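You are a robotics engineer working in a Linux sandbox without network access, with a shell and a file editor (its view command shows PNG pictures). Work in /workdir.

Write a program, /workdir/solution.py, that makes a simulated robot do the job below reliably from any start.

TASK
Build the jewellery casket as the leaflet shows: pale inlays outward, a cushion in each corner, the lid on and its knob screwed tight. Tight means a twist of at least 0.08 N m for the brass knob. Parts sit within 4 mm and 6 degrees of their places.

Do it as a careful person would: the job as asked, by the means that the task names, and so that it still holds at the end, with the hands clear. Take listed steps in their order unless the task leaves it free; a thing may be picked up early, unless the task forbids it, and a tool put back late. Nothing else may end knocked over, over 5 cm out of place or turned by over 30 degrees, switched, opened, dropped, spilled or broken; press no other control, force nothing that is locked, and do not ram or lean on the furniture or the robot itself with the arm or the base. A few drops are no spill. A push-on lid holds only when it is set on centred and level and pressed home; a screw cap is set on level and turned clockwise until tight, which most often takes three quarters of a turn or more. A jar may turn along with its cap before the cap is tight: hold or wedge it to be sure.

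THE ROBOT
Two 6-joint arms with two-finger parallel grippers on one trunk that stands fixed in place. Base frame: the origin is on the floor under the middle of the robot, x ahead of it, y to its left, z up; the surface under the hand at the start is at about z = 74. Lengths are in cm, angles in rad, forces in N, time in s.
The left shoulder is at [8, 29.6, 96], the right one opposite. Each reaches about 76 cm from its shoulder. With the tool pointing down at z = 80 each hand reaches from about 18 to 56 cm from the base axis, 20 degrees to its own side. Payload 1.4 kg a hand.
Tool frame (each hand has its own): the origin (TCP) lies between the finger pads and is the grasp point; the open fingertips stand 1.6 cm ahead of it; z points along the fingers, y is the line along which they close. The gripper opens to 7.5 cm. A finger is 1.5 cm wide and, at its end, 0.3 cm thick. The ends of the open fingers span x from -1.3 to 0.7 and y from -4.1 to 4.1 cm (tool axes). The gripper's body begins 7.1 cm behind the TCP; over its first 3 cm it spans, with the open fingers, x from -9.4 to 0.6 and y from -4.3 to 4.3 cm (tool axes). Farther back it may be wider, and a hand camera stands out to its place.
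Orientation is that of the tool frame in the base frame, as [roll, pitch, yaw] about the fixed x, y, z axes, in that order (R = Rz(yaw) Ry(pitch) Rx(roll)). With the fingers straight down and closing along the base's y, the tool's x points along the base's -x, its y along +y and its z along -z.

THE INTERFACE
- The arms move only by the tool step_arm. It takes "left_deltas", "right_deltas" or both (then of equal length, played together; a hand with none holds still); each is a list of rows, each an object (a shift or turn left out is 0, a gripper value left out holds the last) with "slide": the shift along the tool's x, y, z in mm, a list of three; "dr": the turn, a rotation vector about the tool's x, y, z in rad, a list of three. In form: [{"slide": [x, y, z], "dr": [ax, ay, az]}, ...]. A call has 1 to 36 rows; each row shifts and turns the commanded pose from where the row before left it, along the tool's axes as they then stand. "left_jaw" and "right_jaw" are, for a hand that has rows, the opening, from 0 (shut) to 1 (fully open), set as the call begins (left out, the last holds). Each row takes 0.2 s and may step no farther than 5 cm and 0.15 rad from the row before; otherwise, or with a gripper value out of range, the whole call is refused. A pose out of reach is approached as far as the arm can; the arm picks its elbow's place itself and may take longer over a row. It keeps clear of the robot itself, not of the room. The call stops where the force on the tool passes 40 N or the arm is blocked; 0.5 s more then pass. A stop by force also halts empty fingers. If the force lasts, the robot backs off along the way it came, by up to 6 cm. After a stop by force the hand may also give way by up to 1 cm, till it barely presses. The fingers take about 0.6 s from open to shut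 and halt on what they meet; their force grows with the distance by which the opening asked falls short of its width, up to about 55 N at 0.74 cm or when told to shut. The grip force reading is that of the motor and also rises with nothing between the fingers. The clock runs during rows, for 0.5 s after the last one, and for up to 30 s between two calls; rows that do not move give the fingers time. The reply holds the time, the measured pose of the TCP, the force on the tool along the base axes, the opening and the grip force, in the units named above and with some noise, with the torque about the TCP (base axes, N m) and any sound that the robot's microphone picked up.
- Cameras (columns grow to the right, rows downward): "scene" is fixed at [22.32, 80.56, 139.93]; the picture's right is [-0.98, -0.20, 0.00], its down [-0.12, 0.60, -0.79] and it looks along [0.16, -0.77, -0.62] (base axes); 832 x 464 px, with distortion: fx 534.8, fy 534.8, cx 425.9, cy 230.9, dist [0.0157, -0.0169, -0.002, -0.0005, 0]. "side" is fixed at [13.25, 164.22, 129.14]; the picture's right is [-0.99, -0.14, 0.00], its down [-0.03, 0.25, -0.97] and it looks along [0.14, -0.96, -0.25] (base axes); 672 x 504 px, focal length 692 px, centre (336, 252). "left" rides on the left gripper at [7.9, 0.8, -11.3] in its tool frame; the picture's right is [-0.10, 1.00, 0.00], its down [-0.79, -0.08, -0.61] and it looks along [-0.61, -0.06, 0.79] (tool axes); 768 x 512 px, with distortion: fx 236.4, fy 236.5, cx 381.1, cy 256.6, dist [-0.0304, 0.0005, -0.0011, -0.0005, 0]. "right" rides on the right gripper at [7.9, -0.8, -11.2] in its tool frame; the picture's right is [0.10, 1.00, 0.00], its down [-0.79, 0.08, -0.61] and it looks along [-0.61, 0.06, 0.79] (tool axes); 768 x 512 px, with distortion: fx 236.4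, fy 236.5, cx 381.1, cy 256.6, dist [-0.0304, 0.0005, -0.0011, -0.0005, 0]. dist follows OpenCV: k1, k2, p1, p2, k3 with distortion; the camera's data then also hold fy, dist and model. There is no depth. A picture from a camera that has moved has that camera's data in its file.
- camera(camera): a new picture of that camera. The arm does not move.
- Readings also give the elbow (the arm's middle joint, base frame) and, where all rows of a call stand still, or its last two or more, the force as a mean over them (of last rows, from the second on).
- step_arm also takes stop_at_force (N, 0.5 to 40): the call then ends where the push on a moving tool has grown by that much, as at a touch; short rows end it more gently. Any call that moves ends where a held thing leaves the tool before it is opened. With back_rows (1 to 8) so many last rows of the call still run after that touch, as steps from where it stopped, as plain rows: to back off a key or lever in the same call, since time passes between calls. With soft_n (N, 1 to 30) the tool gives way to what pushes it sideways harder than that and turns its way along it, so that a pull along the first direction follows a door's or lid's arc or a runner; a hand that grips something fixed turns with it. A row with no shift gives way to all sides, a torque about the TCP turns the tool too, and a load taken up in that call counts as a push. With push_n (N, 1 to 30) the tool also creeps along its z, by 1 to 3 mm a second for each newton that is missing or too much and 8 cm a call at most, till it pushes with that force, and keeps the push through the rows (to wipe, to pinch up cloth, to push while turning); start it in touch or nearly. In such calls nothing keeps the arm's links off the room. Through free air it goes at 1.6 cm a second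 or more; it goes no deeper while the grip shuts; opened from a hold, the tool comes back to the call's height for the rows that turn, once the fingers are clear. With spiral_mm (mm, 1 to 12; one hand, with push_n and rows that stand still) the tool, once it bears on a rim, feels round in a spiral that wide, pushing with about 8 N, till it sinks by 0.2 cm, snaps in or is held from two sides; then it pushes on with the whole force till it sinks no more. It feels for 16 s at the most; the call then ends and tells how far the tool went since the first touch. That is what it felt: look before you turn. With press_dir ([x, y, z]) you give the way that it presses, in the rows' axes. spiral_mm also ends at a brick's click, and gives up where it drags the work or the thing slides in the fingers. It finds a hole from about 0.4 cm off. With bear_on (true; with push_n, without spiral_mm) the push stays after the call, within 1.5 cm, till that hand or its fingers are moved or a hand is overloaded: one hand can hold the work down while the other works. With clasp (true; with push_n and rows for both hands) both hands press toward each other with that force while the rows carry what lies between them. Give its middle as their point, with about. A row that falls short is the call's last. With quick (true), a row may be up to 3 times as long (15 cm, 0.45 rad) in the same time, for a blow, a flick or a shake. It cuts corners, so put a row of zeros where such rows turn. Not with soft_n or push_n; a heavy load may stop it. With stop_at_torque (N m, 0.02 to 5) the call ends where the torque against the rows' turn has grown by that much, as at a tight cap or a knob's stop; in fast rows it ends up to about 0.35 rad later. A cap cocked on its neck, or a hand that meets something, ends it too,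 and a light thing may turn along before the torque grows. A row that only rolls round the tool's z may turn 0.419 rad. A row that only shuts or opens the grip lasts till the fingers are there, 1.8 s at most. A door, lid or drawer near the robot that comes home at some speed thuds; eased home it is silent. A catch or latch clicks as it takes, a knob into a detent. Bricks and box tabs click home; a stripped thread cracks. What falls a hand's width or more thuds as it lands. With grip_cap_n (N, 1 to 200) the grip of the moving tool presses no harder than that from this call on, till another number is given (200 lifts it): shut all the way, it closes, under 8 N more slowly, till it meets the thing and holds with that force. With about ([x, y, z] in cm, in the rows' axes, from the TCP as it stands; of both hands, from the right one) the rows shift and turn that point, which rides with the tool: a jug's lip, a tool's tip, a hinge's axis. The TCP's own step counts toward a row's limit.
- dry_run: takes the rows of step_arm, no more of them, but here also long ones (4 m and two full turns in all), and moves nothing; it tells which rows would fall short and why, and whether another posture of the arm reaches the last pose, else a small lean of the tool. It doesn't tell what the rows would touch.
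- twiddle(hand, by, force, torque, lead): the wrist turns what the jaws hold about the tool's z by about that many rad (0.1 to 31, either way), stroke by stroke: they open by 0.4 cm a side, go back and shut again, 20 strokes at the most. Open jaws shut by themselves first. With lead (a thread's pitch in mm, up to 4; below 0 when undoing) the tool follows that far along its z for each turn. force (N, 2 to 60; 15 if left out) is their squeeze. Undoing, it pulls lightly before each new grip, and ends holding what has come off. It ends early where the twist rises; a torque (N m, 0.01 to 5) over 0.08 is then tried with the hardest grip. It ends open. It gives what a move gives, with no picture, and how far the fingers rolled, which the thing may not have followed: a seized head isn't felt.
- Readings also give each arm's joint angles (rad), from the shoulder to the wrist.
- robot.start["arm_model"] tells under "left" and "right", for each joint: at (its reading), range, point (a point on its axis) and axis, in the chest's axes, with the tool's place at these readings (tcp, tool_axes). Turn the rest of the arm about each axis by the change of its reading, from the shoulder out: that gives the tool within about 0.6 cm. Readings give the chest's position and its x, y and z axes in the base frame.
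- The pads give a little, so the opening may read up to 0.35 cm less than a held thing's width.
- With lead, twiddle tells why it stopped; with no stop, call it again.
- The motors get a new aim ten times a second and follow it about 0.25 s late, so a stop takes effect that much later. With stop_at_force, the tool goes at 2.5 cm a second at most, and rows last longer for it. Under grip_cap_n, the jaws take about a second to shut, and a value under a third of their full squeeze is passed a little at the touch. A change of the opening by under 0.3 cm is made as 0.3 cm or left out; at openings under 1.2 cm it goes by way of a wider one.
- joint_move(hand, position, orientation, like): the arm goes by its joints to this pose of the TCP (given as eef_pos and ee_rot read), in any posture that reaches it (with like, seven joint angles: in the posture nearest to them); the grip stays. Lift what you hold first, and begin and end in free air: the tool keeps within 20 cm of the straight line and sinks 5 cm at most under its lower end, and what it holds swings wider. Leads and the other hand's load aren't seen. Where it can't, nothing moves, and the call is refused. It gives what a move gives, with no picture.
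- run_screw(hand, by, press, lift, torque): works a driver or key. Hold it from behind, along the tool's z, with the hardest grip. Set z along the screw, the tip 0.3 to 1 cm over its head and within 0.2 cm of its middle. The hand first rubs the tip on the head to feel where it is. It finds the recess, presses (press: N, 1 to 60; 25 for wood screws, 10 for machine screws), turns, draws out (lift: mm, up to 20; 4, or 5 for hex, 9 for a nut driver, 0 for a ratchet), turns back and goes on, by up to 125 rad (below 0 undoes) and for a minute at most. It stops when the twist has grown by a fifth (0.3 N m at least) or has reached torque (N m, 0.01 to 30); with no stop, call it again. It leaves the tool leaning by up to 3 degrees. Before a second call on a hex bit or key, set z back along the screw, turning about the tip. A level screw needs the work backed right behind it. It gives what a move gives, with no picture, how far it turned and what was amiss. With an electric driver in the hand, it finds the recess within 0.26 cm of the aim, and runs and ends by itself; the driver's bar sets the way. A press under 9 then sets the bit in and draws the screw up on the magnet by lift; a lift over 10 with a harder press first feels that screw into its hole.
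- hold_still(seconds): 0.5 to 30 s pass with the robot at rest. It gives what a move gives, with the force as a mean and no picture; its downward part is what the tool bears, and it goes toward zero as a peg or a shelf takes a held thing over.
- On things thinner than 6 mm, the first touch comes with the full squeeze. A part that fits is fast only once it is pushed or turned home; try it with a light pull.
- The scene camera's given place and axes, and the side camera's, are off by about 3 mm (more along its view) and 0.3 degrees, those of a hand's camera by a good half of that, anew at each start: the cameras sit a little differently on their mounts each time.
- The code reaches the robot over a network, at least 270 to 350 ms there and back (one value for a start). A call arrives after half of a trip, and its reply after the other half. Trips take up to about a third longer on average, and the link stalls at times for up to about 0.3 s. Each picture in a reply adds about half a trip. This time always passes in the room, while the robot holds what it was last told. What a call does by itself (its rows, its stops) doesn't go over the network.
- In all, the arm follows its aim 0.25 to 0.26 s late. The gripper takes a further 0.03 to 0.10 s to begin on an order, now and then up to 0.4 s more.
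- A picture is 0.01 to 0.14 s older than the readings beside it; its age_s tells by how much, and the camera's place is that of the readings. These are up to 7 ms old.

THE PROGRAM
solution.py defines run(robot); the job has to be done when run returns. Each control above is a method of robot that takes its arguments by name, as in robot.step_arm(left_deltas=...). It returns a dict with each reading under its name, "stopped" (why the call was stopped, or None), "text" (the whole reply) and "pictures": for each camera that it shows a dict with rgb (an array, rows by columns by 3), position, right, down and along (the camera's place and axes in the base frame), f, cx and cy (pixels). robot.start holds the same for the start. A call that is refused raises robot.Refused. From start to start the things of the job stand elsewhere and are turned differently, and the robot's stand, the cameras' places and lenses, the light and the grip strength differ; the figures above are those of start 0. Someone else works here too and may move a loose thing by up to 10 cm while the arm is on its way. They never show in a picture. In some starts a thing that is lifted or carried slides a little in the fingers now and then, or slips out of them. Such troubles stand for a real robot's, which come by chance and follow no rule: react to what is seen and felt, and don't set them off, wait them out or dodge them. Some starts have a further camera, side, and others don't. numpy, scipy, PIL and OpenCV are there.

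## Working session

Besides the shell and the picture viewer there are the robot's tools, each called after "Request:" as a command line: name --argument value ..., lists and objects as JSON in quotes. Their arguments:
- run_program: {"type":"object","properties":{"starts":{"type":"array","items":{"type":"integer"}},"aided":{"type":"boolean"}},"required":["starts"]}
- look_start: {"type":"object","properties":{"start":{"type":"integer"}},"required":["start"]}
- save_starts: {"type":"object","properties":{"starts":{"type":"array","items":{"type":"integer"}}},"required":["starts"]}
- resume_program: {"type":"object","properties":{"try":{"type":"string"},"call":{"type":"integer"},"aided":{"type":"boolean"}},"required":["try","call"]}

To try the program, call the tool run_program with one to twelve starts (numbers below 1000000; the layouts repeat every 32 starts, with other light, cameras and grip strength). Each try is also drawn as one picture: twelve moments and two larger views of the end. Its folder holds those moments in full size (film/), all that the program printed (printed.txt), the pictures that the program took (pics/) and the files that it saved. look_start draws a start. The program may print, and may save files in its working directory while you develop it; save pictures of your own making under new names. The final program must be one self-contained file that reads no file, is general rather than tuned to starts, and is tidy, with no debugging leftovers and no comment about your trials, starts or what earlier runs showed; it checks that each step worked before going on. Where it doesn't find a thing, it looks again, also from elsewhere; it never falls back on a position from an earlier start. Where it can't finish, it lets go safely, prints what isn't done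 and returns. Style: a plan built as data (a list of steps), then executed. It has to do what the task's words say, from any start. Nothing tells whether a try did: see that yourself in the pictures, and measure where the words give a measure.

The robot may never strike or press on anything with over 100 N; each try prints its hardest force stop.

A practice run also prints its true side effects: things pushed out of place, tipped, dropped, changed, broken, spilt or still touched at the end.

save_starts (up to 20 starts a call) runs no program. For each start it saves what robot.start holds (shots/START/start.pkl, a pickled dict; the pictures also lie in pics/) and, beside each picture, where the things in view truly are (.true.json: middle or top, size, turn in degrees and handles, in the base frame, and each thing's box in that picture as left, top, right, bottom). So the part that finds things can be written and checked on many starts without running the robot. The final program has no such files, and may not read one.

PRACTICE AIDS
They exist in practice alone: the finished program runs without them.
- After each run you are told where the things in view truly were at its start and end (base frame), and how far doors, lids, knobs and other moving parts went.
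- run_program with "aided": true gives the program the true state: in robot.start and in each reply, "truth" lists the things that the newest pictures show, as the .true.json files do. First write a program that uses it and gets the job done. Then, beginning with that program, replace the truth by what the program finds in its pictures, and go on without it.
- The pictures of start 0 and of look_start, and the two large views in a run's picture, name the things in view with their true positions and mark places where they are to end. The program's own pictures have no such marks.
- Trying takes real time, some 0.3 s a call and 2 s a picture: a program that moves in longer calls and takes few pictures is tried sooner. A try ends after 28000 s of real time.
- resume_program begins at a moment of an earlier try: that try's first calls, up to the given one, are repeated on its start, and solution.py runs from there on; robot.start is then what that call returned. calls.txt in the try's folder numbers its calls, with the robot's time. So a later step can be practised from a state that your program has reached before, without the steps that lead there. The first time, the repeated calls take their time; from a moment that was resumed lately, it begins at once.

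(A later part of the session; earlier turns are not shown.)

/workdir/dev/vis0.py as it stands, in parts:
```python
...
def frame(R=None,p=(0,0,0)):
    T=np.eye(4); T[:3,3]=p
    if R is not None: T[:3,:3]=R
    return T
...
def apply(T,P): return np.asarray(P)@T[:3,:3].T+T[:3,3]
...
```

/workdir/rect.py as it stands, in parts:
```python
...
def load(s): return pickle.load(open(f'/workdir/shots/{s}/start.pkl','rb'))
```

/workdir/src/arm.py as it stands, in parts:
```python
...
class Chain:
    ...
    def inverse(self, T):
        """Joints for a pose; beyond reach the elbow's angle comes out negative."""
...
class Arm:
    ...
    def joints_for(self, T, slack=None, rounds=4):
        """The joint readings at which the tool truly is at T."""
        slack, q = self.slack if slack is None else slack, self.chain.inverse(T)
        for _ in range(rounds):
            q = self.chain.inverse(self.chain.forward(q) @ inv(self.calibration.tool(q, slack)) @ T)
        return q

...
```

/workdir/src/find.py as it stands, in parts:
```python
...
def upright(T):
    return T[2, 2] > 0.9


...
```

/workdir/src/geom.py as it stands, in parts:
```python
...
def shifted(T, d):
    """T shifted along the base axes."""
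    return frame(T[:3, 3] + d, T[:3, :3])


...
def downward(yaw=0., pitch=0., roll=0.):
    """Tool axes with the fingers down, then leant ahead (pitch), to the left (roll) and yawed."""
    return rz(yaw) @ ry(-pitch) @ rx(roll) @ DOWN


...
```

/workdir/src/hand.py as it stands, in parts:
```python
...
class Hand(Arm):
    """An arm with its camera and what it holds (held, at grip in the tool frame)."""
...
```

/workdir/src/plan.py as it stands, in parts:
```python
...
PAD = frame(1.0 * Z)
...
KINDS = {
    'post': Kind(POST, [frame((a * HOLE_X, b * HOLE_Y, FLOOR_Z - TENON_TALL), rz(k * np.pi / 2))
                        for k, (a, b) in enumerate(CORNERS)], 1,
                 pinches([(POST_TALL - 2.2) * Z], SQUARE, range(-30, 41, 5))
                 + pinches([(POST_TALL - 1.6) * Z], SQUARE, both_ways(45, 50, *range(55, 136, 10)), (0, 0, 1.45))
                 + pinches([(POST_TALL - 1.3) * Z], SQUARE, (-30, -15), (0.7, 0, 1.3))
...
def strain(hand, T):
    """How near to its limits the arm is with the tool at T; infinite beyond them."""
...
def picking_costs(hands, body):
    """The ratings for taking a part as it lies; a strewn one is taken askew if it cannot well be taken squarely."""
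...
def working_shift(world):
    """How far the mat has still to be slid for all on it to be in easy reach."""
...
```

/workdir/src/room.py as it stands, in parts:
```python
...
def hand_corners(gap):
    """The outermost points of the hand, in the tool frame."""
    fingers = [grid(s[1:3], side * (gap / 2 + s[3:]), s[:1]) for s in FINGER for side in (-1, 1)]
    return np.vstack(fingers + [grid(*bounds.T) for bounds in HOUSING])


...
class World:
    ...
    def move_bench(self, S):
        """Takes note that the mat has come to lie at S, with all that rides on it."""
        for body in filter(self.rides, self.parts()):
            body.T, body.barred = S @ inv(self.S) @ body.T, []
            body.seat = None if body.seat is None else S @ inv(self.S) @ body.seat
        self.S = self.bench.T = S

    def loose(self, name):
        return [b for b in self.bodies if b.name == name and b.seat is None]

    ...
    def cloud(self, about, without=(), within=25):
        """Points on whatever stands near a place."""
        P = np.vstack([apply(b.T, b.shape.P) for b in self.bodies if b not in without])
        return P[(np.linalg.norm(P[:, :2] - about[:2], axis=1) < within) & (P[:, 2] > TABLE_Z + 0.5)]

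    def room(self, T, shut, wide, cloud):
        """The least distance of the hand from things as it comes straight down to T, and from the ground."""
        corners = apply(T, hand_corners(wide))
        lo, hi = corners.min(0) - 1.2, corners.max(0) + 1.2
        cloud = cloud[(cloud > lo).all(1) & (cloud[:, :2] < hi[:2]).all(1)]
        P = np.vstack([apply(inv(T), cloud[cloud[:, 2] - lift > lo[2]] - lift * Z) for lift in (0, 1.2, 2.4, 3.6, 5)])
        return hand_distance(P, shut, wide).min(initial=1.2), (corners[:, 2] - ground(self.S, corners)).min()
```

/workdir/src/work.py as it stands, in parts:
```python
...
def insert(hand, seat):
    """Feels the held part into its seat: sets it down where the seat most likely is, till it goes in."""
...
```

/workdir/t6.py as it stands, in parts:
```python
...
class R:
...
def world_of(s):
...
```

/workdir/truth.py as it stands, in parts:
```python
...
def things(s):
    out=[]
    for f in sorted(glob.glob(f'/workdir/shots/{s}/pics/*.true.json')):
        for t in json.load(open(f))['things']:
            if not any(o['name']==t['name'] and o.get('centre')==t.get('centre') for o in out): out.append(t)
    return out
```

```bash
cd /workdir; cat src/arm.py
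```

```text
from contextlib import suppress
from geom import *

# ---------------------------------------------------------------- the arms

# How far each joint's command leads its reading while it turns up, and while it turns down (rad).
LEAD_UP = np.array([0.008, 0.023, 0.0135, 0.0115, 0.0115, 0.014])
LEAD_DOWN = np.array([-0.008, -0.031, -0.018, -0.012, -0.011, -0.014])
STIFFNESS = np.array([8000, 8000, 8000, 1000, 1000, 1000])
BACKLASH = np.array([0.0033, 0.001, 0.001, 0.001, 0.003, 0.0015])
PLAY = BACKLASH * (1, 0, 0, 0, 1, 1)
# The joints that are nudged; a jolt of the command turns each by a share of what it has beyond its bite.
LIGHT = np.array([0, 3, 4, 5])
BITE, JOLT_SHARE = np.array([0.018, 0.018, 0.021, 0.015]), np.array([0.48, 0.42, 0.36, 0.42])


class Chain:
    """Closed-form kinematics of one arm: swing, shoulder, elbow, wrist pitch, wrist lean and roll."""

    def __init__(self, model, chest):
        points, axes = np.array(model['point']) + chest, np.array(model['axis'])
        tool = frame(np.array(model['tcp']) + chest, np.array(model['tool_axes']).T)
        wrist = points[5] + axes[5] * ((points[6] - points[5]) @ axes[5])
        self.base = np.r_[points[0, :2], points[1, 2]]
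        self.offset = np.linalg.norm((points[1] - points[0])[:2])
        self.links = np.linalg.norm(np.diff([points[1], points[3], points[4], wrist], axis=0), axis=1)
        self.wrist = apply(inv(tool), wrist)
        self.q0, self.at = self.inverse(tool), np.delete(model['at'], 2)
        self.sign = np.sign((self.joints(self.q0)[1] * np.delete(axes, 2, 0)).sum(1))
        span = np.delete(model['range'], 2, 0) - self.at[:, None]
        self.limits = np.sort(self.q0[:, None] + self.sign[:, None] * span, 1)

    def joints(self, q):
        """A point on each joint's axis, those axes, and the tool's pose."""
        swing, pitch = rz(q[0]), np.cumsum(q[1:4])
        steps = np.stack([self.links * np.sin(pitch), np.zeros(3), self.links * np.cos(pitch)], 1)
        points = self.base + np.cumsum(np.vstack([self.offset * X, steps]), 0) @ swing.T
        hand = swing @ ry(pitch[2] - np.pi)
        R = hand @ rx(q[4]) @ DOWN @ rz(q[5])
        return (np.vstack([self.base, points, points[3]]), np.array([Z, *[swing[:, 1]] * 3, hand[:, 0], R[:, 2]]),
                frame(points[3] - R @ self.wrist, R))

    def forward(self, q):
        return self.joints(q)[2]

    def jacobian(self, q, point=(0, 0, 0)):
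        points, axes, T = self.joints(q)
        return np.hstack([np.cross(axes, apply(T, point) - points), axes]).T

    def inverse(self, T):
        """Joints for a pose; beyond reach the elbow's angle comes out negative."""
        wrist = apply(T, self.wrist) - self.base
        swing = np.arctan2(wrist[1], wrist[0])
        M = rz(-swing) @ T[:3, :3]
        pitch, lean = np.arctan2(M[0, 2], M[2, 2]) % (2 * np.pi), np.arcsin(np.clip(M[1, 2], -1, 1))
        upper, fore, last = self.links
        out = np.hypot(*wrist[:2]) - self.offset - last * np.sin(pitch)
        up = wrist[2] - last * np.cos(pitch)
        bend = (out * out + up * up - upper ** 2 - fore ** 2) / (2 * upper * fore)
        elbow = np.arccos(max(bend, -1)) if bend <= 1 else -np.sqrt(2 * (bend - 1))
        shoulder = np.arctan2(out, up) - np.arctan2(fore * np.sin(elbow), upper + fore * np.cos(elbow))
        roll = heading((ry(pitch - np.pi) @ rx(lean) @ DOWN).T @ M)
        return np.array([swing, shoulder, elbow, pitch - shoulder - elbow, lean, roll])


class Calibration:
    """Learns from the hand's camera where the tool truly is for given joint readings."""

    # Joint offsets, tool shift, stand shift, backlash, sag, stand tilt, joint gains.
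    SIGMA = np.repeat([0.05, 1.0, 0.7, 0.001, 0.01, 0.005, 0.01], [6, 3, 3, 6, 5, 2, 6])
    WEIGHT = np.repeat([12., 250.], 3)
    TYPICAL = np.array([0, 0.8, 1.3, 1.0, 0, 0])

    def __init__(self, chain):
        self.chain, self.theta = chain, np.zeros(len(self.SIGMA))
        self.sights, self.latest = [], None

    def features(self, q, slack):
        J, T, pitch = self.chain.jacobian(q), self.chain.forward(q), np.sin(np.cumsum(q[1:4]))
        ahead, aside, _ = T[:3, 2] @ rz(q[0])
        sag = J[:, [1, 1, 2, 3, 4]] * (pitch[0], pitch[1], pitch[1], 0.3 * pitch[2] + 0.7 * ahead, aside)
        T = twisted(T, -J @ (slack * PLAY))
        return T, np.hstack([J, np.vstack([T[:3, :3], np.zeros((3, 3))]), np.eye(6)[:, :3], J * slack, sag,
                             np.eye(6)[:, 3:5], J * (q - self.TYPICAL)]) * self.SIGMA

    def tool(self, q, slack):
        T, F = self.features(q, slack)
        error = F @ self.theta
        if self.latest is not None:
            where, rest = self.latest
            distance, angle = apart(where, T)
            error = error + rest * np.exp(-(distance / 12) ** 2 - (angle / 0.5) ** 2)
        return twisted(T, error)

    def learn(self, q, slack, true):
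        T, F = self.features(q, slack)
        error = twist(T, true)
        self.sights = [s for s in self.sights if (np.array(apart(s[0], T)) > (1.0, 0.1)).any()]
        self.sights.append((T, F * self.WEIGHT[:, None], error * self.WEIGHT))
        A, y = np.vstack([s[1] for s in self.sights]), np.concatenate([s[2] for s in self.sights])
        self.theta = np.linalg.solve(A.T @ A + np.eye(A.shape[1]), A.T @ y)
        self.latest = T, error - F @ self.theta


class Arm:
    """One arm: keeps track of its command and moves the tool by its true pose."""

    def __init__(self, robot, side):
        self.robot, self.side = robot, side
        self.chain = Chain(robot.start['arm_model'][side], np.array(robot.start['chest position']))
        self.calibration = Calibration(self.chain)
        self.q, self.slack, self.load = self.chain.q0, np.zeros(6), np.zeros(3)
        self.take(robot.start)
        self.command, self.aim, self.astray = self.q, self.chain.forward(self.q), False

    def take(self, reply):
        """Reads a reply: the position is steady, the angles are not, so the two are blended."""
        side, self.reply = self.side, reply
        self.read = frame(reply[side + '_eef_pos'], Rotation.from_euler('xyz', reply[side + '_ee_rot']).as_matrix())
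        chain = self.chain
        q = chain.q0 + chain.sign * (np.delete(reply[side + '_joint angles'], 2) - chain.at)
        weight = np.repeat([1 / 0.006, 1 / 0.001], 3)
        A = np.vstack([chain.jacobian(q) * weight[:, None], np.eye(6) / 0.001])
        miss = np.r_[twist(chain.forward(q), self.read) * weight, np.zeros(6)]
        self.turn_to(q + np.linalg.lstsq(A, miss, rcond=None)[0])
        self.gap, self.squeeze = reply[side + '_finger_gap'], reply[side + '_finger_force']
        self.force = np.array(reply[side + '_contact_force'])

    def turn_to(self, q):
        self.q, self.slack = q, np.clip(self.slack + (q - self.q) / BACKLASH, -1, 1)

    @property
    def tool(self):
        return self.calibration.tool(self.q, self.slack)

    def joints_for(self, T, slack=None, rounds=4):
        """The joint readings at which the tool truly is at T."""
        slack, q = self.slack if slack is None else slack, self.chain.inverse(T)
        for _ in range(rounds):
            q = self.chain.inverse(self.chain.forward(q) @ inv(self.calibration.tool(q, slack)) @ T)
        return q

    def effort(self, q, point, force):
        """How far the command must be ahead for a point of the tool to push with that force."""
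        return force @ self.chain.jacobian(q, point)[:3] / STIFFNESS

    def lead(self, q, way):
        """How far the command must be ahead for each joint to turn that way; way 0 is at ease."""
        load = np.ones(6)
        load[1] = np.hypot(*(apply(self.chain.forward(q), self.chain.wrist) - self.chain.base)[:2]) / 45
        friction = load * ((LEAD_UP + LEAD_DOWN) + (LEAD_UP - LEAD_DOWN) * np.clip(way, -1, 1)) / 2
        return friction + self.effort(q, (0, 0, 1.2), self.load)

    def rows(self, commands, step=4.8, turn=0.145):
        """The rows that take the tool's command through joint commands, and the pose where they leave it.

        The controller rounds each row, so the next one makes up for that.
        """
        rows, last = [], self.aim
        for q in commands:
            for T in between(last, self.chain.forward(q), step, turn):
                x = twist(np.eye(4), inv(last) @ T)
                x = np.r_[x[:3].round(2), x[3:].round(3)] * (np.abs(x).max() > 0.006 or np.abs(x[3:]).max() > 0.0006)
                rows.append({'slide': (10 * x[:3]).tolist(), 'dr': x[3:].tolist()})
                last = moved(last, x)
        return rows, last

    def permits(self, commands):
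        """Whether the controller would play these commands in full."""
        rows, _ = self.rows(commands[::-1 - len(commands) // 36][::-1], 400, 7)
        return 'fall short' not in self.robot.dry_run(**{self.side + '_deltas': rows})['text']

    def send(self, commands, jaw=None, **options):
        """Plays joint commands; tells why they were cut short, if they were."""
        rows, aim = self.rows(commands)
        if jaw is not None:
            options[self.side + '_jaw'] = float(np.clip(jaw / 7.5, 0, 1))
        for i in range(0, len(rows), 36):
            self.take(self.robot.step_arm(**{self.side + '_deltas': rows[i:i + 36]}, **options))
            if self.reply['stopped'] or 'out of reach' in self.reply['text']:
                self.command, self.aim, self.astray = self.q, self.chain.forward(self.q), True
                return self.reply['stopped'] or 'out of reach'
        self.command, self.aim = commands[-1], aim
        return None

    def rebase(self):
        """Makes the command known again, which a stop or many rows leave in doubt; to be done in free air."""
        q = self.q + self.lead(self.q, 0)
        T = self.chain.forward(q)
        with suppress(self.robot.Refused):
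            self.take(self.robot.joint_move(hand=self.side, position=T[:3, 3].tolist(), like=self.reply[self.side + '_joint angles'],
                                            orientation=Rotation.from_matrix(T[:3, :3]).as_euler('xyz').tolist()))
            note('rebase', (self.q + self.lead(self.q, 0) - q) * 1e3)  # dev
            self.command, self.aim, self.astray = q, T, False
```

```bash
cd /workdir; cat truth.py | head -40; cat t6.py
```

```text
import json,glob
def things(s):
    out=[]
    for f in sorted(glob.glob(f'/workdir/shots/{s}/pics/*.true.json')):
        for t in json.load(open(f))['things']:
            if not any(o['name']==t['name'] and o.get('centre')==t.get('centre') for o in out): out.append(t)
    return out
import sys; sys.path.insert(0,'dev')
from data import *
from plan import *
class R:
    def __init__(s,n): s.start=pickle.load(open(f'shots/{n}/start.pkl','rb'))
def world_of(s):
    S=frame(true_base(s)); W=World(S)
    W.bodies.append(Body('leaflet',LEAFLET,S@frame((19,0,TABLE_Z),ry(LEAFLET_LEAN))))
    for n,T,t in true_loose(s,S):
        if n=='post':
            if t['tilt']>10:
                c=T[:3,3]; out=0. if c[0]-S[0,3]>11 else -np.pi/2 if c[1]-S[1,3]<-30 else 1.2
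                T=frame(c,rz(out)@ry(t['tilt']*DEG))
            W.bodies.append(Body(n,POST,T@frame(-POST_TALL/2*Z)))
        else:
            c=T[:3,3]; ax=-Y if c[1]-S[1,3]>-37 else X
            W.bodies.append(Body(n,CUSHION,frame(c,expm(ax*t['tilt']*DEG)@T[:3,:3])@frame(-1.4*Z)))
    W.bodies.append(Body('knob',KNOB,S@frame((-11,12,MAT_Z))))
    return W
def describe(m):
    h=m.hand; k=KINDS[m.body.name]; out=h.side[0].upper()
    for T,final in((m.body.T,False),(m.target,m.final)):
        t=T@m.pinch; lean,c=stance(h,k,T,m.pinch,(0,k.gates[0][0]+.8) if final else (0,1.5),np.zeros(3) if final else m.pinch[:3,3])
        out+=f"{np.arccos(-t[2,2].clip(-1,1))/DEG:.0f}"+(f"~{lean/DEG:.0f}" if lean else '')+'>'
    return out[:-1]+(f's{m.body.skew/DEG:.0f}' if m.body.skew else '')+('' if m.final else '*')
if __name__=='__main__':
  for s in map(int,sys.argv[1:]):
    W=world_of(s); r=R(s); H=[Hand(r,x,W) for x in('left','right')]; line=f'{s} {W.S[:2,3].round()}'; t=time.time()
    sh=working_shift(W)
    if sh.any():
        for _ in range(9):
            m=choose(H,W.loose('post'))
            if not m: break
            line+=' '+describe(m); m.body.T=m.target; m.body.seat=m.target if m.final else None
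        for _ in range(8):
            B=in_the_way(W,sh)
            if not B: break
            m=shelve(H,B[0])
            if not m: line+=' FAILclear'; break
            line+=' '+m.body.name[0]+describe(m); m.body.T=m.target; m.body.seat=m.target if m.final else None
        try: h,T=best_haul(H,sh); line+=f' haul {h.side[0]} y{T[1,3]-W.S[1,3]:.0f} c{NOTES[-1][1][1]:.0f}'
        except Trouble: line+=' FAILhaul'
        W.move_bench(shifted(W.S,sh)); line+=f' {W.S[:2,3].round()}'
        for b in W.loose('cushion'):
            if b.T[2,2]<.99: b.T=frame((*b.T[:2,3],74),rz(heading(b.T)))
    for name in list(KINDS)[:-1]:
        line+=' |'
        for _ in range(9):
            if not free_seats(W,name): break
            m=choose(H,W.loose(name))
            if not m: line+=' FAIL'; break
            line+=' '+describe(m); m.body.T=m.target; m.body.seat=m.target if m.final else None
    if np.linalg.norm(sh)>3:
        try: h,T=best_haul(H,-sh-1.5*X); line+=f' back {h.side[0]} y{T[1,3]-W.S[1,3]:.0f} c{NOTES[-1][1][1]:.0f}'
        except Trouble: line+=' FAILback'
    print(line,round(time.time()-t),flush=True)
```

```bash
cd /workdir
python - <<'E'
import sys; sys.path.insert(0,'/workdir')
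from truth import things
for s in (0,6,7,9,20,21,22,24,27):
    T=things(s); print('L',s)
    for t in T:
        if 'post' in t['name'] or 'cushion' in t['name']: print('  ',t['name'][:14],t.get('centre'),t.get('turn_deg',t.get('turn')),t.get('tilt'))
E
(timeout 550 python t6.py 0 9 20 24 > v/t6a.txt 2>&1 &) ; timeout 550 python t6.py 21 22 27 6 7 > v/t6b.txt 2>&1; sleep 5; cat v/t6a.txt v/t6b.txt
```

```text
L 0
   corner post [40.5, 25.8, 78.2] None 0
   corner post [26.6, 26.7, 78.2] None 0
   corner post [22.3, 26.8, 77.1] None 0
   corner post [23.7, -16.6, 77.1] None 0
   red velvet cus [37.4, -18.9, 76.5] None 0
   red velvet cus [28.7, -28.7, 76.0] None 18
   red velvet cus [25.0, -7.8, 76.5] None 0
   red velvet cus [23.4, 8.8, 76.2] None 23
L 6
   corner post [57.1, 16.4, 77.1] None 0
   corner post [59.6, -8.9, 75.3] None 84
   corner post [51.0, -13.7, 78.2] None 0
   corner post [35.9, -12.9, 78.2] None 0
   red velvet cus [23.6, -9.4, 76.2] None 27
   red velvet cus [30.7, -33.6, 76.5] None 0
   red velvet cus [22.3, 0.8, 75.9] None 16
   red velvet cus [22.3, -18.0, 75.9] None 15
L 7
   corner post [34.2, 2.6, 76.0] None 90
   corner post [22.5, -3.4, 77.1] None 0
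   corner post [26.5, 10.6, 78.2] None 0
   corner post [52.2, -2.9, 78.2] None 0
   red velvet cus [32.2, -12.0, 76.5] None 0
   red velvet cus [28.6, -28.9, 76.0] None 17
   red velvet cus [24.9, -9.6, 76.5] None 0
   red velvet cus [36.3, -19.2, 76.5] None 0
L 9
   corner post [59.3, 9.4, 76.1] None 56
   corner post [55.4, 1.2, 78.2] None 0
   corner post [27.2, 27.7, 78.2] None 0
   corner post [39.4, -24.3, 78.2] None 0
   red velvet cus [22.5, -13.2, 76.0] None 17
   red velvet cus [27.1, -21.7, 76.5] None 0
   red velvet cus [27.6, -30.4, 76.5] None 0
   red velvet cus [31.2, -41.5, 76.5] None 0
L 20
   corner post [70.9, 18.6, 74.9] None 90
   corner post [33.5, -16.9, 77.1] None 0
   corner post [43.8, -0.5, 78.2] None 0
   corner post [45.4, 4.1, 78.2] None 0
   red velvet cus [40.5, -23.4, 76.5] None 0
   red velvet cus [42.1, -46.1, 76.5] None 0
   red velvet cus [33.7, -7.7, 76.3] None 29
   red velvet cus [41.9, -30.6, 76.5] None 0
L 21
   corner post [64.9, 12.1, 74.9] None 90
   corner post [26.5, -17.6, 77.1] None 0
   corner post [36.6, -9.6, 78.2] None 0
   corner post [28.4, -12.7, 77.1] None 0
   red velvet cus [38.2, 5.2, 76.5] None 0
   red velvet cus [40.2, -28.6, 76.5] None 0
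   red velvet cus [28.1, 9.0, 76.1] None 20
   red velvet cus [32.9, -37.9, 76.2] None 28
L 22
   corner post [22.0, 19.7, 77.1] None 0
   corner post [33.5, 14.0, 78.2] None 0
   corner post [32.1, 18.2, 78.2] None 0
   corner post [33.1, -5.7, 78.2] None 0
   red velvet cus [38.3, -28.8, 76.0] None 17
   red velvet cus [34.3, -11.7, 76.5] None 0
   red velvet cus [26.3, -2.8, 76.5] None 0
   red velvet cus [24.6, -17.1, 76.5] None 0
L 24
   corner post [24.7, -0.4, 78.2] None 0
   corner post [18.0, -0.1, 77.1] None 0
   corner post [25.9, -12.9, 78.2] None 0
   corner post [28.8, 24.4, 78.2] None 0
   red velvet cus [21.0, -26.3, 76.5] None 0
   red velvet cus [28.9, -29.4, 75.4] None 0
   red velvet cus [19.6, 5.0, 76.5] None 0
   red velvet cus [18.5, -6.3, 76.2] None 25
L 27
   corner post [56.3, 15.0, 78.2] None 0
   corner post [53.4, 23.5, 78.2] None 0
   corner post [23.8, 8.0, 77.1] None 0
   corner post [47.6, -28.7, 74.9] None 90
   red velvet cus [37.5, -7.4, 76.5] None 0
   red velvet cus [30.7, -25.7, 76.5] None 0
   red velvet cus [36.7, -17.9, 76.5] None 0
   red velvet cus [26.1, -2.0, 76.5] None 0
0 [45. 10.] | L15>15s24 L20>20 L0>0 L5>5 | L10>10 L0>0 | L10>10 L0>0 | L0>0 | L10>10 L10>10 | R18>0* R0>0* L0>0 R15>20* L10>10 L0>0 R10>10 | R25>25 | L20>20 36
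9 [45. -5.] | L29>5* R45>45* L25>25 R5>5 L0>0 R0>0 | L30~2>30~4 L10>10 | L40>40 L10>10 | L20>20 | L20>20 L10>10 | R7>10* R0>0* R20>20 R0>0 R10>10 R0>0 | R10>10 | R20>20 58
20 [ 55. -10.] R25>25 R15>15 R10>10 cR19>10* haul l y9 c2 [46.  1.] | FAIL | L20>20 L10>10 | L30>30 L10>10 | L10>10 | L10>10 L10>10 | R10>10* L10>10 R10>10 R20>20 R0>0 | R15>15 | L20>20 back l y9 c2 30
24 [40. 10.] L0>0s-36 L10>10 L0>0 R5>5 haul l y2 c0 [43. 10.] | | L10>10 L0>0 | L10>10 L0>0 | L0>0 | L10>10 L10>10 | R0>0* L0>0* L0>0 R0>0* L0>0 L0>0 L20>20* L0>0 | R25>25 | L20>20 40
21 [50.  0.] R20>20 L35>35* R45>45* L25>25 L5>5 R5>5 cR10>20* cR28>0* haul r y9 c2 [46.  4.] | | L20>20 L0>0 | L20>20 L10>10 | L10>10 | L10>10 L10>10 | L10>10 R20>20 L0>0 R0>0 | R20>20 | L20>20 back l y9 c3 59
22 [45. 10.] | L5>5 R30>30 L0>0 L5>5 | L10>10 L0>0 | L10>10 L0>0 | L0>0 | L10>10 L10>10 | R0>0* L0>0 R17>0* L10>10 L0>0 L0>0 | R25>25 | L20>20 36
27 [45. 10.] | L5>5 L25>25 R35>55 L10>10 | L10>10 L0>0 | L10>10 L0>0 | L0>0 | L10>10 L10>10 | L10>10 R20>20 L0>0 R10>10 | R25>25 | L20>20 25
6 [45.  0.] | R26>20* L40>50* L20>20 R15>15 L5>5 R0>0 | L30>30 L10>10 | L30>30 L10>10 | L10>10 | L10>10 L10>10 | L8>20* L8>10* R12>20* L10>10 R10>10 R10>10 R0>0 | R15>15 | L20>20 62
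7 [45. 10.] | L5>5* L25>25 L25>25 L45>45 R5>5 | L10>10 L0>0 | L10>10 L0>0 | L0>0 | L10>10 L10>10 | R0>0* L10>10 R17>0* L10>10 L0>0 R10>10 | R25>25 | L20>20 46
```

```bash
cd /workdir; cat > t12.py <<'E'
from t6 import *
W=world_of(20); r=R(20); H=[Hand(r,x,W) for x in('left','right')]; h=H[0]
print(h.chain.links,h.chain.wrist,h.chain.base,h.chain.offset,h.chain.limits)
for yaw in (-10,0,30,60,80):
  for p in (30,35,40,45,50,55,60,70):
    out=[]
    for elbow in (0.4,0.25,0.1):
        best=None
        for x in np.arange(55,85,0.1):
            Rm=downward(0,p*DEG) if yaw in (0,) else downward(yaw*DEG,p*DEG) if yaw<0 else downward(-10*DEG,p*DEG)@rz(yaw*DEG)
            T=frame((x,18.6,74.6),Rm)@frame(-1.45*Z)
            q=h.chain.inverse(T)
            if q[2]>elbow: best=x,T,q
        out.append(round(best[0],1))
    T=best[1]; c=apply(T,hand_corners(3.3)); 
    print(yaw,p,out,'lowest housing',round(c[-32:,2].min()-74,1),best[2].round(2))
import json
for t in __import__('truth').things(20):
    if 'post' in t['name']: print(t)
E
python t12.py
```

```text
[26.401 25.22   7.397] [ -4.399  -0.008 -16.626] [ 6.   29.99 95.97] 2.003696583817022 [[-3.019  2.583]
 [-1.536  2.059]
 [-0.205  2.815]
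 [-1.296  1.776]
 [-1.536  1.536]
 [-2.06   2.059]]
-10 30 [np.float64(66.3), np.float64(67.0), np.float64(67.3)] lowest housing 4.7 [-0.18  1.45  0.14  1.03  0.01 -0.01]
-10 35 [np.float64(68.5), np.float64(69.1), np.float64(69.5)] lowest housing 3.4 [-0.18  1.48  0.11  0.94  0.   -0.  ]
-10 40 [np.float64(70.5), np.float64(71.2), np.float64(71.5)] lowest housing 2.2 [-0.17  1.48  0.15  0.82 -0.    0.  ]
-10 45 [np.float64(72.5), np.float64(73.1), np.float64(73.5)] lowest housing 0.9 [-0.17  1.52  0.11  0.73 -0.01  0.01]
-10 50 [np.float64(74.3), np.float64(74.9), np.float64(75.2)] lowest housing -0.4 [-0.16  1.53  0.15  0.59 -0.01  0.01]
-10 55 [np.float64(75.9), np.float64(76.5), np.float64(76.8)] lowest housing -1.6 [-0.16  1.56  0.16  0.47 -0.01  0.01]
-10 60 [np.float64(77.3), np.float64(77.9), np.float64(78.3)] lowest housing -2.9 [-0.15  1.62  0.1   0.38 -0.02  0.01]
-10 70 [np.float64(79.4), np.float64(80.0), np.float64(80.4)] lowest housing -5.3 [-0.15  1.68  0.11  0.13 -0.03  0.01]
0 30 [np.float64(66.2), np.float64(66.8), np.float64(67.1)] lowest housing 4.7 [-0.2   1.44  0.16  1.03  0.1  -0.17]
0 35 [np.float64(68.3), np.float64(68.9), np.float64(69.3)] lowest housing 3.4 [-0.2   1.47  0.12  0.95  0.11 -0.16]
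0 40 [np.float64(70.3), np.float64(71.0), np.float64(71.3)] lowest housing 2.2 [-0.2   1.48  0.15  0.83  0.13 -0.15]
0 45 [np.float64(72.3), np.float64(72.9), np.float64(73.2)] lowest housing 0.9 [-0.2   1.5   0.16  0.71  0.14 -0.14]
0 50 [np.float64(74.0), np.float64(74.7), np.float64(75.0)] lowest housing -0.4 [-0.19  1.53  0.14  0.6   0.15 -0.13]
0 55 [np.float64(75.6), np.float64(76.3), np.float64(76.6)] lowest housing -1.6 [-0.19  1.56  0.14  0.49  0.16 -0.11]
0 60 [np.float64(77.0), np.float64(77.7), np.float64(78.0)] lowest housing -2.9 [-0.19  1.59  0.14  0.36  0.17 -0.1 ]
0 70 [np.float64(79.1), np.float64(79.8), np.float64(80.1)] lowest housing -5.3 [-0.19  1.66  0.15  0.11  0.18 -0.07]
30 30 [np.float64(66.8), np.float64(67.4), np.float64(67.8)] lowest housing 4.6 [-0.22  1.46  0.12  1.04  0.02  0.48]
30 35 [np.float64(68.9), np.float64(69.6), np.float64(69.9)] lowest housing 3.4 [-0.21  1.47  0.14  0.92  0.02  0.49]
30 40 [np.float64(71.0), np.float64(71.6), np.float64(72.0)] lowest housing 2.1 [-0.21  1.51  0.1   0.83  0.02  0.5 ]
30 45 [np.float64(72.9), np.float64(73.5), np.float64(73.9)] lowest housing 0.8 [-0.2   1.53  0.11  0.72  0.02  0.5 ]
30 50 [np.float64(74.6), np.float64(75.3), np.float64(75.6)] lowest housing -0.5 [-0.2   1.55  0.13  0.59  0.02  0.51]
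30 55 [np.float64(76.2), np.float64(76.8), np.float64(77.2)] lowest housing -1.7 [-0.19  1.59  0.11  0.49  0.01  0.51]
30 60 [np.float64(77.5), np.float64(78.2), np.float64(78.5)] lowest housing -3.0 [-0.19  1.61  0.14  0.35  0.01  0.52]
30 70 [np.float64(79.5), np.float64(80.1), np.float64(80.5)] lowest housing -5.4 [-0.18  1.69  0.13  0.11  0.01  0.52]
60 30 [np.float64(68.2), np.float64(68.8), np.float64(69.1)] lowest housing 4.4 [-0.25  1.46  0.16  1.    0.04  0.99]
60 35 [np.float64(70.2), np.float64(70.9), np.float64(71.2)] lowest housing 3.7 [-0.24  1.49  0.14  0.91  0.04  0.99]
60 40 [np.float64(72.2), np.float64(72.8), np.float64(73.1)] lowest housing 3.0 [-0.23  1.5   0.16  0.79  0.04  1.  ]
60 45 [np.float64(73.9), np.float64(74.6), np.float64(74.9)] lowest housing 2.3 [-0.23  1.53  0.15  0.68  0.04  1.01]
60 50 [np.float64(75.5), np.float64(76.2), np.float64(76.5)] lowest housing 1.5 [-0.22  1.56  0.15  0.56  0.04  1.02]
60 55 [np.float64(76.9), np.float64(77.6), np.float64(77.9)] lowest housing 0.4 [-0.22  1.59  0.15  0.44  0.04  1.02]
60 60 [np.float64(78.1), np.float64(78.8), np.float64(79.1)] lowest housing -0.7 [-0.21  1.63  0.14  0.32  0.03  1.03]
60 70 [np.float64(79.7), np.float64(80.4), np.float64(80.7)] lowest housing -3.0 [-0.21  1.71  0.14  0.07  0.03  1.04]
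80 30 [np.float64(69.4), np.float64(70.1), np.float64(70.4)] lowest housing 4.3 [-0.25  1.48  0.14  1.    0.04  1.33]
80 35 [np.float64(71.4), np.float64(72.0), np.float64(72.4)] lowest housing 3.6 [-0.24  1.51  0.12  0.9   0.04  1.34]
80 40 [np.float64(73.2), np.float64(73.9), np.float64(74.2)] lowest housing 2.8 [-0.24  1.53  0.15  0.77  0.04  1.35]
80 45 [np.float64(74.9), np.float64(75.5), np.float64(75.9)] lowest housing 2.1 [-0.23  1.56  0.13  0.67  0.04  1.36]
80 50 [np.float64(76.4), np.float64(77.0), np.float64(77.4)] lowest housing 1.3 [-0.23  1.6   0.11  0.56  0.04  1.36]
80 55 [np.float64(77.6), np.float64(78.3), np.float64(78.6)] lowest housing 0.6 [-0.22  1.62  0.15  0.42  0.04  1.37]
80 60 [np.float64(78.6), np.float64(79.3), np.float64(79.6)] lowest housing -0.2 [-0.22  1.65  0.16  0.29  0.04  1.37]
80 70 [np.float64(79.9), np.float64(80.5), np.float64(80.9)] lowest housing -1.7 [-0.22  1.74  0.13  0.05  0.04  1.38]
{'name': 'corner post', 'centre': [70.9, 18.6, 74.9], 'size': [1.8, 1.8, 6.2], 'yaw': -21.0, 'tilt': 90, 'foot_top_z': [74.0, 75.8]}
{'name': 'corner post', 'centre': [33.5, -16.9, 77.1], 'size': [1.8, 1.8, 6.2], 'yaw': 123.0, 'tilt': 0, 'foot_top_z': [74.0, 80.3], 'box': [27, 222, 74, 248]}
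{'name': 'corner post', 'centre': [43.8, -0.5, 78.2], 'size': [1.8, 1.8, 6.2], 'yaw': -165.0, 'tilt': 0, 'foot_top_z': [75.1, 81.3], 'box': [141, 263, 176, 291]}
{'name': 'corner post', 'centre': [45.4, 4.1, 78.2], 'size': [1.8, 1.8, 6.2], 'yaw': -66.0, 'tilt': 0, 'foot_top_z': [75.1, 81.3], 'box': [169, 268, 201, 296]}
```

```bash
cd /workdir; ls shots/20/pics; cat dev/data.py; cat src/geom.py
```

```text
000_left.json
000_left.png
000_left.true.json
000_right.json
000_right.png
000_right.true.json
000_scene.json
000_scene.png
000_scene.true.json
000_side.json
000_side.png
000_side.true.json
from dbg import *
from hand import *
import glob,os,sys,json
sys.path.insert(0,'/workdir')
from truth import things
STATE['quiet']=True
def load_pic(f):
    c=json.load(open(f[:-4]+'.json')); c['rgb']=cv2.imread(f)[...,::-1].copy(); return c
def load_run(d,calls=None):
    L=pickle.load(open(f'/workdir/runs/{d}/log.pkl','rb')); views=[]
    files=[f for f in sorted(glob.glob(f'/workdir/runs/{d}/pics/*.png'),key=lambda f:int(os.path.basename(f).split('_')[0]))]
    first=os.path.basename(files[0]).split('_')[0]; files=[f for f in files if os.path.basename(f).split('_')[0]!=first]
    for c,a,k in L['notes']:
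        if ('pic' in k or 'shot' in k) and (calls is None or calls(c)):
            v=View(k['pic'] if 'pic' in k else load_pic(files[k['shot']-1])); v.T=k['T']; m=k['mask'] if 'pic' in k else np.frombuffer(zlib.decompress(k['mask']),np.uint8)
            v.mask=np.unpackbits(m)[:v.h*v.w].reshape(v.h,v.w)>0; v.call=c; v.what=a; v.k=k; views.append(v)
    L['views']=views; return L
def true_base(s):
    lid=[x for x in things(s%32) if x['name']=='casket lid'][0]['centre']; return np.array([lid[0]-3.7,lid[1]+25,0])
def bgr(v): return (255*(v.rgb/255)**.7).astype(np.uint8)[...,::-1].copy()
def bench_of(L): return find_bench(View(L['start']['pictures']['scene']))
def true_loose(s,S):
    """True things expressed in the frame in which the run saw the bench (upright ones only are exact)."""
    M=S@frame(-true_base(s)); out=[]
    for t in things(s%32):
        if t['name']=='corner post': out.append(('post',M@frame(t['centre'],rz(t['yaw']*DEG)),t))
        if 'cushion' in t['name']: out.append(('cushion',M@frame(t['centre'],rz(t['yaw']*DEG)),t))
    return out
RUNS=[d for d in sorted(os.listdir('/workdir/runs')) if d[:3] in('009','010')]
def crop(v,P,cm=9,W=220,gamma=.8):
    C=apply(inv(v.T),P); c=v.project(P); s=W/(cm*v.f[0]/max(C[2],1))
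    im=cv2.warpAffine(v.rgb.astype(np.float32),np.array([[s,0,W/2-s*c[0]],[0,s,W/2-s*c[1]]]),(W,W),flags=cv2.INTER_CUBIC)
    return (255*(im.clip(0,255)/255)**gamma).astype(np.uint8)[...,::-1].copy()
def load_ck(f):
    import kit, job
    class U(pickle.Unpickler):
        def persistent_load(s,n): return None if n in('robot','view') else getattr(kit,n)
    return U(open(f,'rb')).load()
import numpy as np
from scipy.spatial.transform import Rotation
from devtools import *  # dev

# ---------------------------------------------------------------- geometry

X, Y, Z = np.eye(3)
DOWN = np.diag([-1., 1., -1.])
DEG = np.pi / 180


def expm(v):
    return Rotation.from_rotvec(v).as_matrix()


def logm(R):
    return Rotation.from_matrix(R).as_rotvec()


def rx(a):
    c, s = np.cos(a), np.sin(a)
    return np.array([[1, 0, 0], [0, c, -s], [0, s, c]])


def ry(a):
    c, s = np.cos(a), np.sin(a)
    return np.array([[c, 0, s], [0, 1, 0], [-s, 0, c]])


def rz(a):
    c, s = np.cos(a), np.sin(a)
    return np.array([[c, -s, 0], [s, c, 0], [0, 0, 1]])


def frame(p=(0, 0, 0), R=None):
    T = np.eye(4)
    T[:3, 3] = p
    if R is not None:
        T[:3, :3] = R
    return T


def inv(T):
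    return frame(-T[:3, :3].T @ T[:3, 3], T[:3, :3].T)


def apply(T, P):
    return np.asarray(P, float) @ T[:3, :3].T + T[:3, 3]


def moved(T, x):
    """T shifted by x[:3] and turned by x[3:] along its own axes."""
    return T @ frame(x[:3], expm(x[3:]))


def shifted(T, d):
    """T shifted along the base axes."""
    return frame(T[:3, 3] + d, T[:3, :3])


def twisted(T, x):
    """T shifted by x[:3] and turned by x[3:] along the base axes."""
    return frame(T[:3, 3] + x[:3], expm(x[3:]) @ T[:3, :3])


def twist(A, B):
    """Shift and turn, along the base axes, that take A to B."""
    return np.r_[B[:3, 3] - A[:3, 3], logm(B[:3, :3] @ A[:3, :3].T)]


def apart(A, B):
    """Distance and angle between two frames."""
    x = twist(A, B)
    return np.linalg.norm(x[:3]), np.linalg.norm(x[3:])


def between(A, B, step=1.5, turn=0.1):
    """Frames along the straight way from A (left out) to B."""
    x = twist(A, B)
    n = int(max(1, np.ceil(np.linalg.norm(x[:3]) / step), np.ceil(np.linalg.norm(x[3:]) / turn)))
    return [twisted(A, x * i / n) for i in range(1, n + 1)]


def downward(yaw=0., pitch=0., roll=0.):
    """Tool axes with the fingers down, then leant ahead (pitch), to the left (roll) and yawed."""
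    return rz(yaw) @ ry(-pitch) @ rx(roll) @ DOWN


def heading(T):
    return np.arctan2(T[1, 0], T[0, 0])


def unit(v):
    return v / (np.linalg.norm(v, axis=-1, keepdims=True) + 1e-12)


def grid(*axes):
    return np.stack(np.meshgrid(*axes, indexing='ij'), -1).reshape(-1, len(axes))
```

```bash
cd /workdir; python - <<'E'
import json,cv2,glob,numpy as np
ims=[]
for c in ('scene','left','side','right'):
    t=json.load(open(f'shots/20/pics/000_{c}.true.json'))['things']
    for x in t:
        if x.get('tilt')==90: print(c,x)
im=cv2.imread('shots/20/pics/000_scene.png'); a=cv2.resize(im[150:400,60:460],None,fx=3,fy=3,interpolation=cv2.INTER_CUBIC)
cv2.imwrite('v/a.png',a)
E
cat > t12.py <<'E'
from t6 import *
W=world_of(20); r=R(20); H=[Hand(r,x,W) for x in('left','right')]; h=H[0]
W.move_bench(shifted(W.S,working_shift(W)))
b=[b for b in W.loose('post') if not upright(b.T)][0]
k=KINDS['post']
for yaw in (0,-21):
  b.T=frame((70.9,18.6,74.9),rz(yaw*DEG)@ry(np.pi/2))@frame(-POST_TALL/2*Z)
  for j,p in enumerate(k.pinches):
    T=b.T@p
    if T[2,2]>-0.45: continue
    q=h.joints_for(T)
    if q[2]>0.1: print(yaw,j,np.round((p@PAD)[:3,3],1),round(np.arccos(-T[2,2])/DEG),q.round(2),strain(h,T),strain(h,shifted(T,1.5*Z)),W.room(T,k.width,k.opening,W.cloud(T[:3,3],[b])))
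  print(np.min(picking_costs(H,b)))
E
python t12.py
```

```text
scene {'name': 'corner post', 'centre': [70.9, 18.6, 74.9], 'size': [1.8, 1.8, 6.2], 'yaw': -21.0, 'tilt': 90, 'foot_top_z': [74.0, 75.8], 'box': [192, 311, 231, 339]}
left {'name': 'corner post', 'centre': [70.9, 18.6, 74.9], 'size': [1.8, 1.8, 6.2], 'yaw': -21.0, 'tilt': 90, 'foot_top_z': [74.0, 75.8]}
side {'name': 'corner post', 'centre': [70.9, 18.6, 74.9], 'size': [1.8, 1.8, 6.2], 'yaw': -21.0, 'tilt': 90, 'foot_top_z': [74.0, 75.8], 'box': [55, 359, 96, 382]}
right {'name': 'corner post', 'centre': [70.9, 18.6, 74.9], 'size': [1.8, 1.8, 6.2], 'yaw': -21.0, 'tilt': 90, 'foot_top_z': [74.0, 75.8]}
0 81 [-0.3  0.   4.3] 45 [-0.2   1.38  0.38  0.6   0.14 -0.14] inf inf (np.float64(-0.00742154846051406), np.float64(0.2989592359914468))
0 112 [-0.4  0.   4.5] 25 [-0.2   1.4   0.34  0.97  0.09  2.96] inf inf (np.float64(1.2), np.float64(0.5527447010741611))
0 113 [-0.4  0.   4.4] 35 [-0.21  1.24  0.8   0.51  0.12  2.97] inf inf (np.float64(1.2), np.float64(0.4903389751811318))
0 114 [-0.3  0.   4.3] 45 [-0.22  1.21  1.02  0.14  0.16  2.98] inf inf (np.float64(0.2526942571813183), np.float64(-1.0445436482630015))
0 177 [-0.3  0.   2.2] 40 [-0.2   1.34  0.42  0.69  0.13 -0.15] 1.838826042752786 2.4058079535850436 (np.float64(-0.7072814197065288), np.float64(0.3351420067515818))
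0 194 [-0.4  0.   2.3] 20 [-0.21  1.36  0.38  1.06  0.07  2.95] inf inf (np.float64(1.2), np.float64(0.5880360352192753))
0 195 [-0.4  0.   2.3] 25 [-0.21  1.24  0.67  0.81  0.09  2.95] inf inf (np.float64(1.2), np.float64(0.5527447010741611))
0 196 [-0.4  0.   2.3] 30 [-0.22  1.18  0.85  0.6   0.11  2.95] inf inf (np.float64(0.9675767680890812), np.float64(0.520096189432337))
0 197 [-0.4  0.   2.2] 35 [-0.22  1.15  0.99  0.41  0.13  2.96] inf inf (np.float64(0.5940614574397475), np.float64(0.4903389751811318))
0 198 [-0.3  0.   2.2] 40 [-0.23  1.14  1.09  0.23  0.15  2.97] inf inf (np.float64(0.09020664543128624), np.float64(-0.15893913440145013))
inf
-21 81 [-0.3  0.   4.3] 45 [-0.15  1.39  0.37  0.61 -0.15  0.16] inf inf (np.float64(0.16080684945113227), np.float64(0.2989592359914468))
-21 112 [-0.4  0.   4.5] 25 [-0.14  1.41  0.32  0.98 -0.09 -2.93] inf inf (np.float64(1.2), np.float64(0.5527447010741611))
-21 113 [-0.4  0.   4.4] 35 [-0.13  1.24  0.79  0.51 -0.13 -2.95] inf inf (np.float64(1.1219733666153329), np.float64(0.4903389751811318))
-21 114 [-0.3  0.   4.3] 45 [-0.12  1.21  1.01  0.15 -0.17 -2.97] inf inf (np.float64(0.11109981134176258), np.float64(-1.0445436482630015))
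-21 177 [-0.3  0.   2.2] 40 [-0.14  1.34  0.41  0.7  -0.14  0.17] 2.2365362273840934 inf (np.float64(-0.5190669179651223), np.float64(0.3351420067515818))
-21 194 [-0.4  0.   2.3] 20 [-0.14  1.36  0.37  1.07 -0.08 -2.92] inf inf (np.float64(1.2), np.float64(0.5880360352192753))
-21 195 [-0.4  0.   2.3] 25 [-0.13  1.25  0.66  0.81 -0.1  -2.93] inf inf (np.float64(1.0148489316439402), np.float64(0.5527447010741611))
-21 196 [-0.4  0.   2.3] 30 [-0.12  1.19  0.84  0.6  -0.12 -2.93] inf inf (np.float64(0.4740301562054453), np.float64(0.520096189432337))
-21 197 [-0.4  0.   2.2] 35 [-0.12  1.15  0.98  0.41 -0.14 -2.94] inf inf (np.float64(0.22054458567716526), np.float64(0.4903389751811318))
-21 198 [-0.3  0.   2.2] 40 [-0.11  1.14  1.09  0.23 -0.16 -2.95] inf inf (np.float64(-0.1968293740675417), np.float64(-0.15893913440145013))
inf
```

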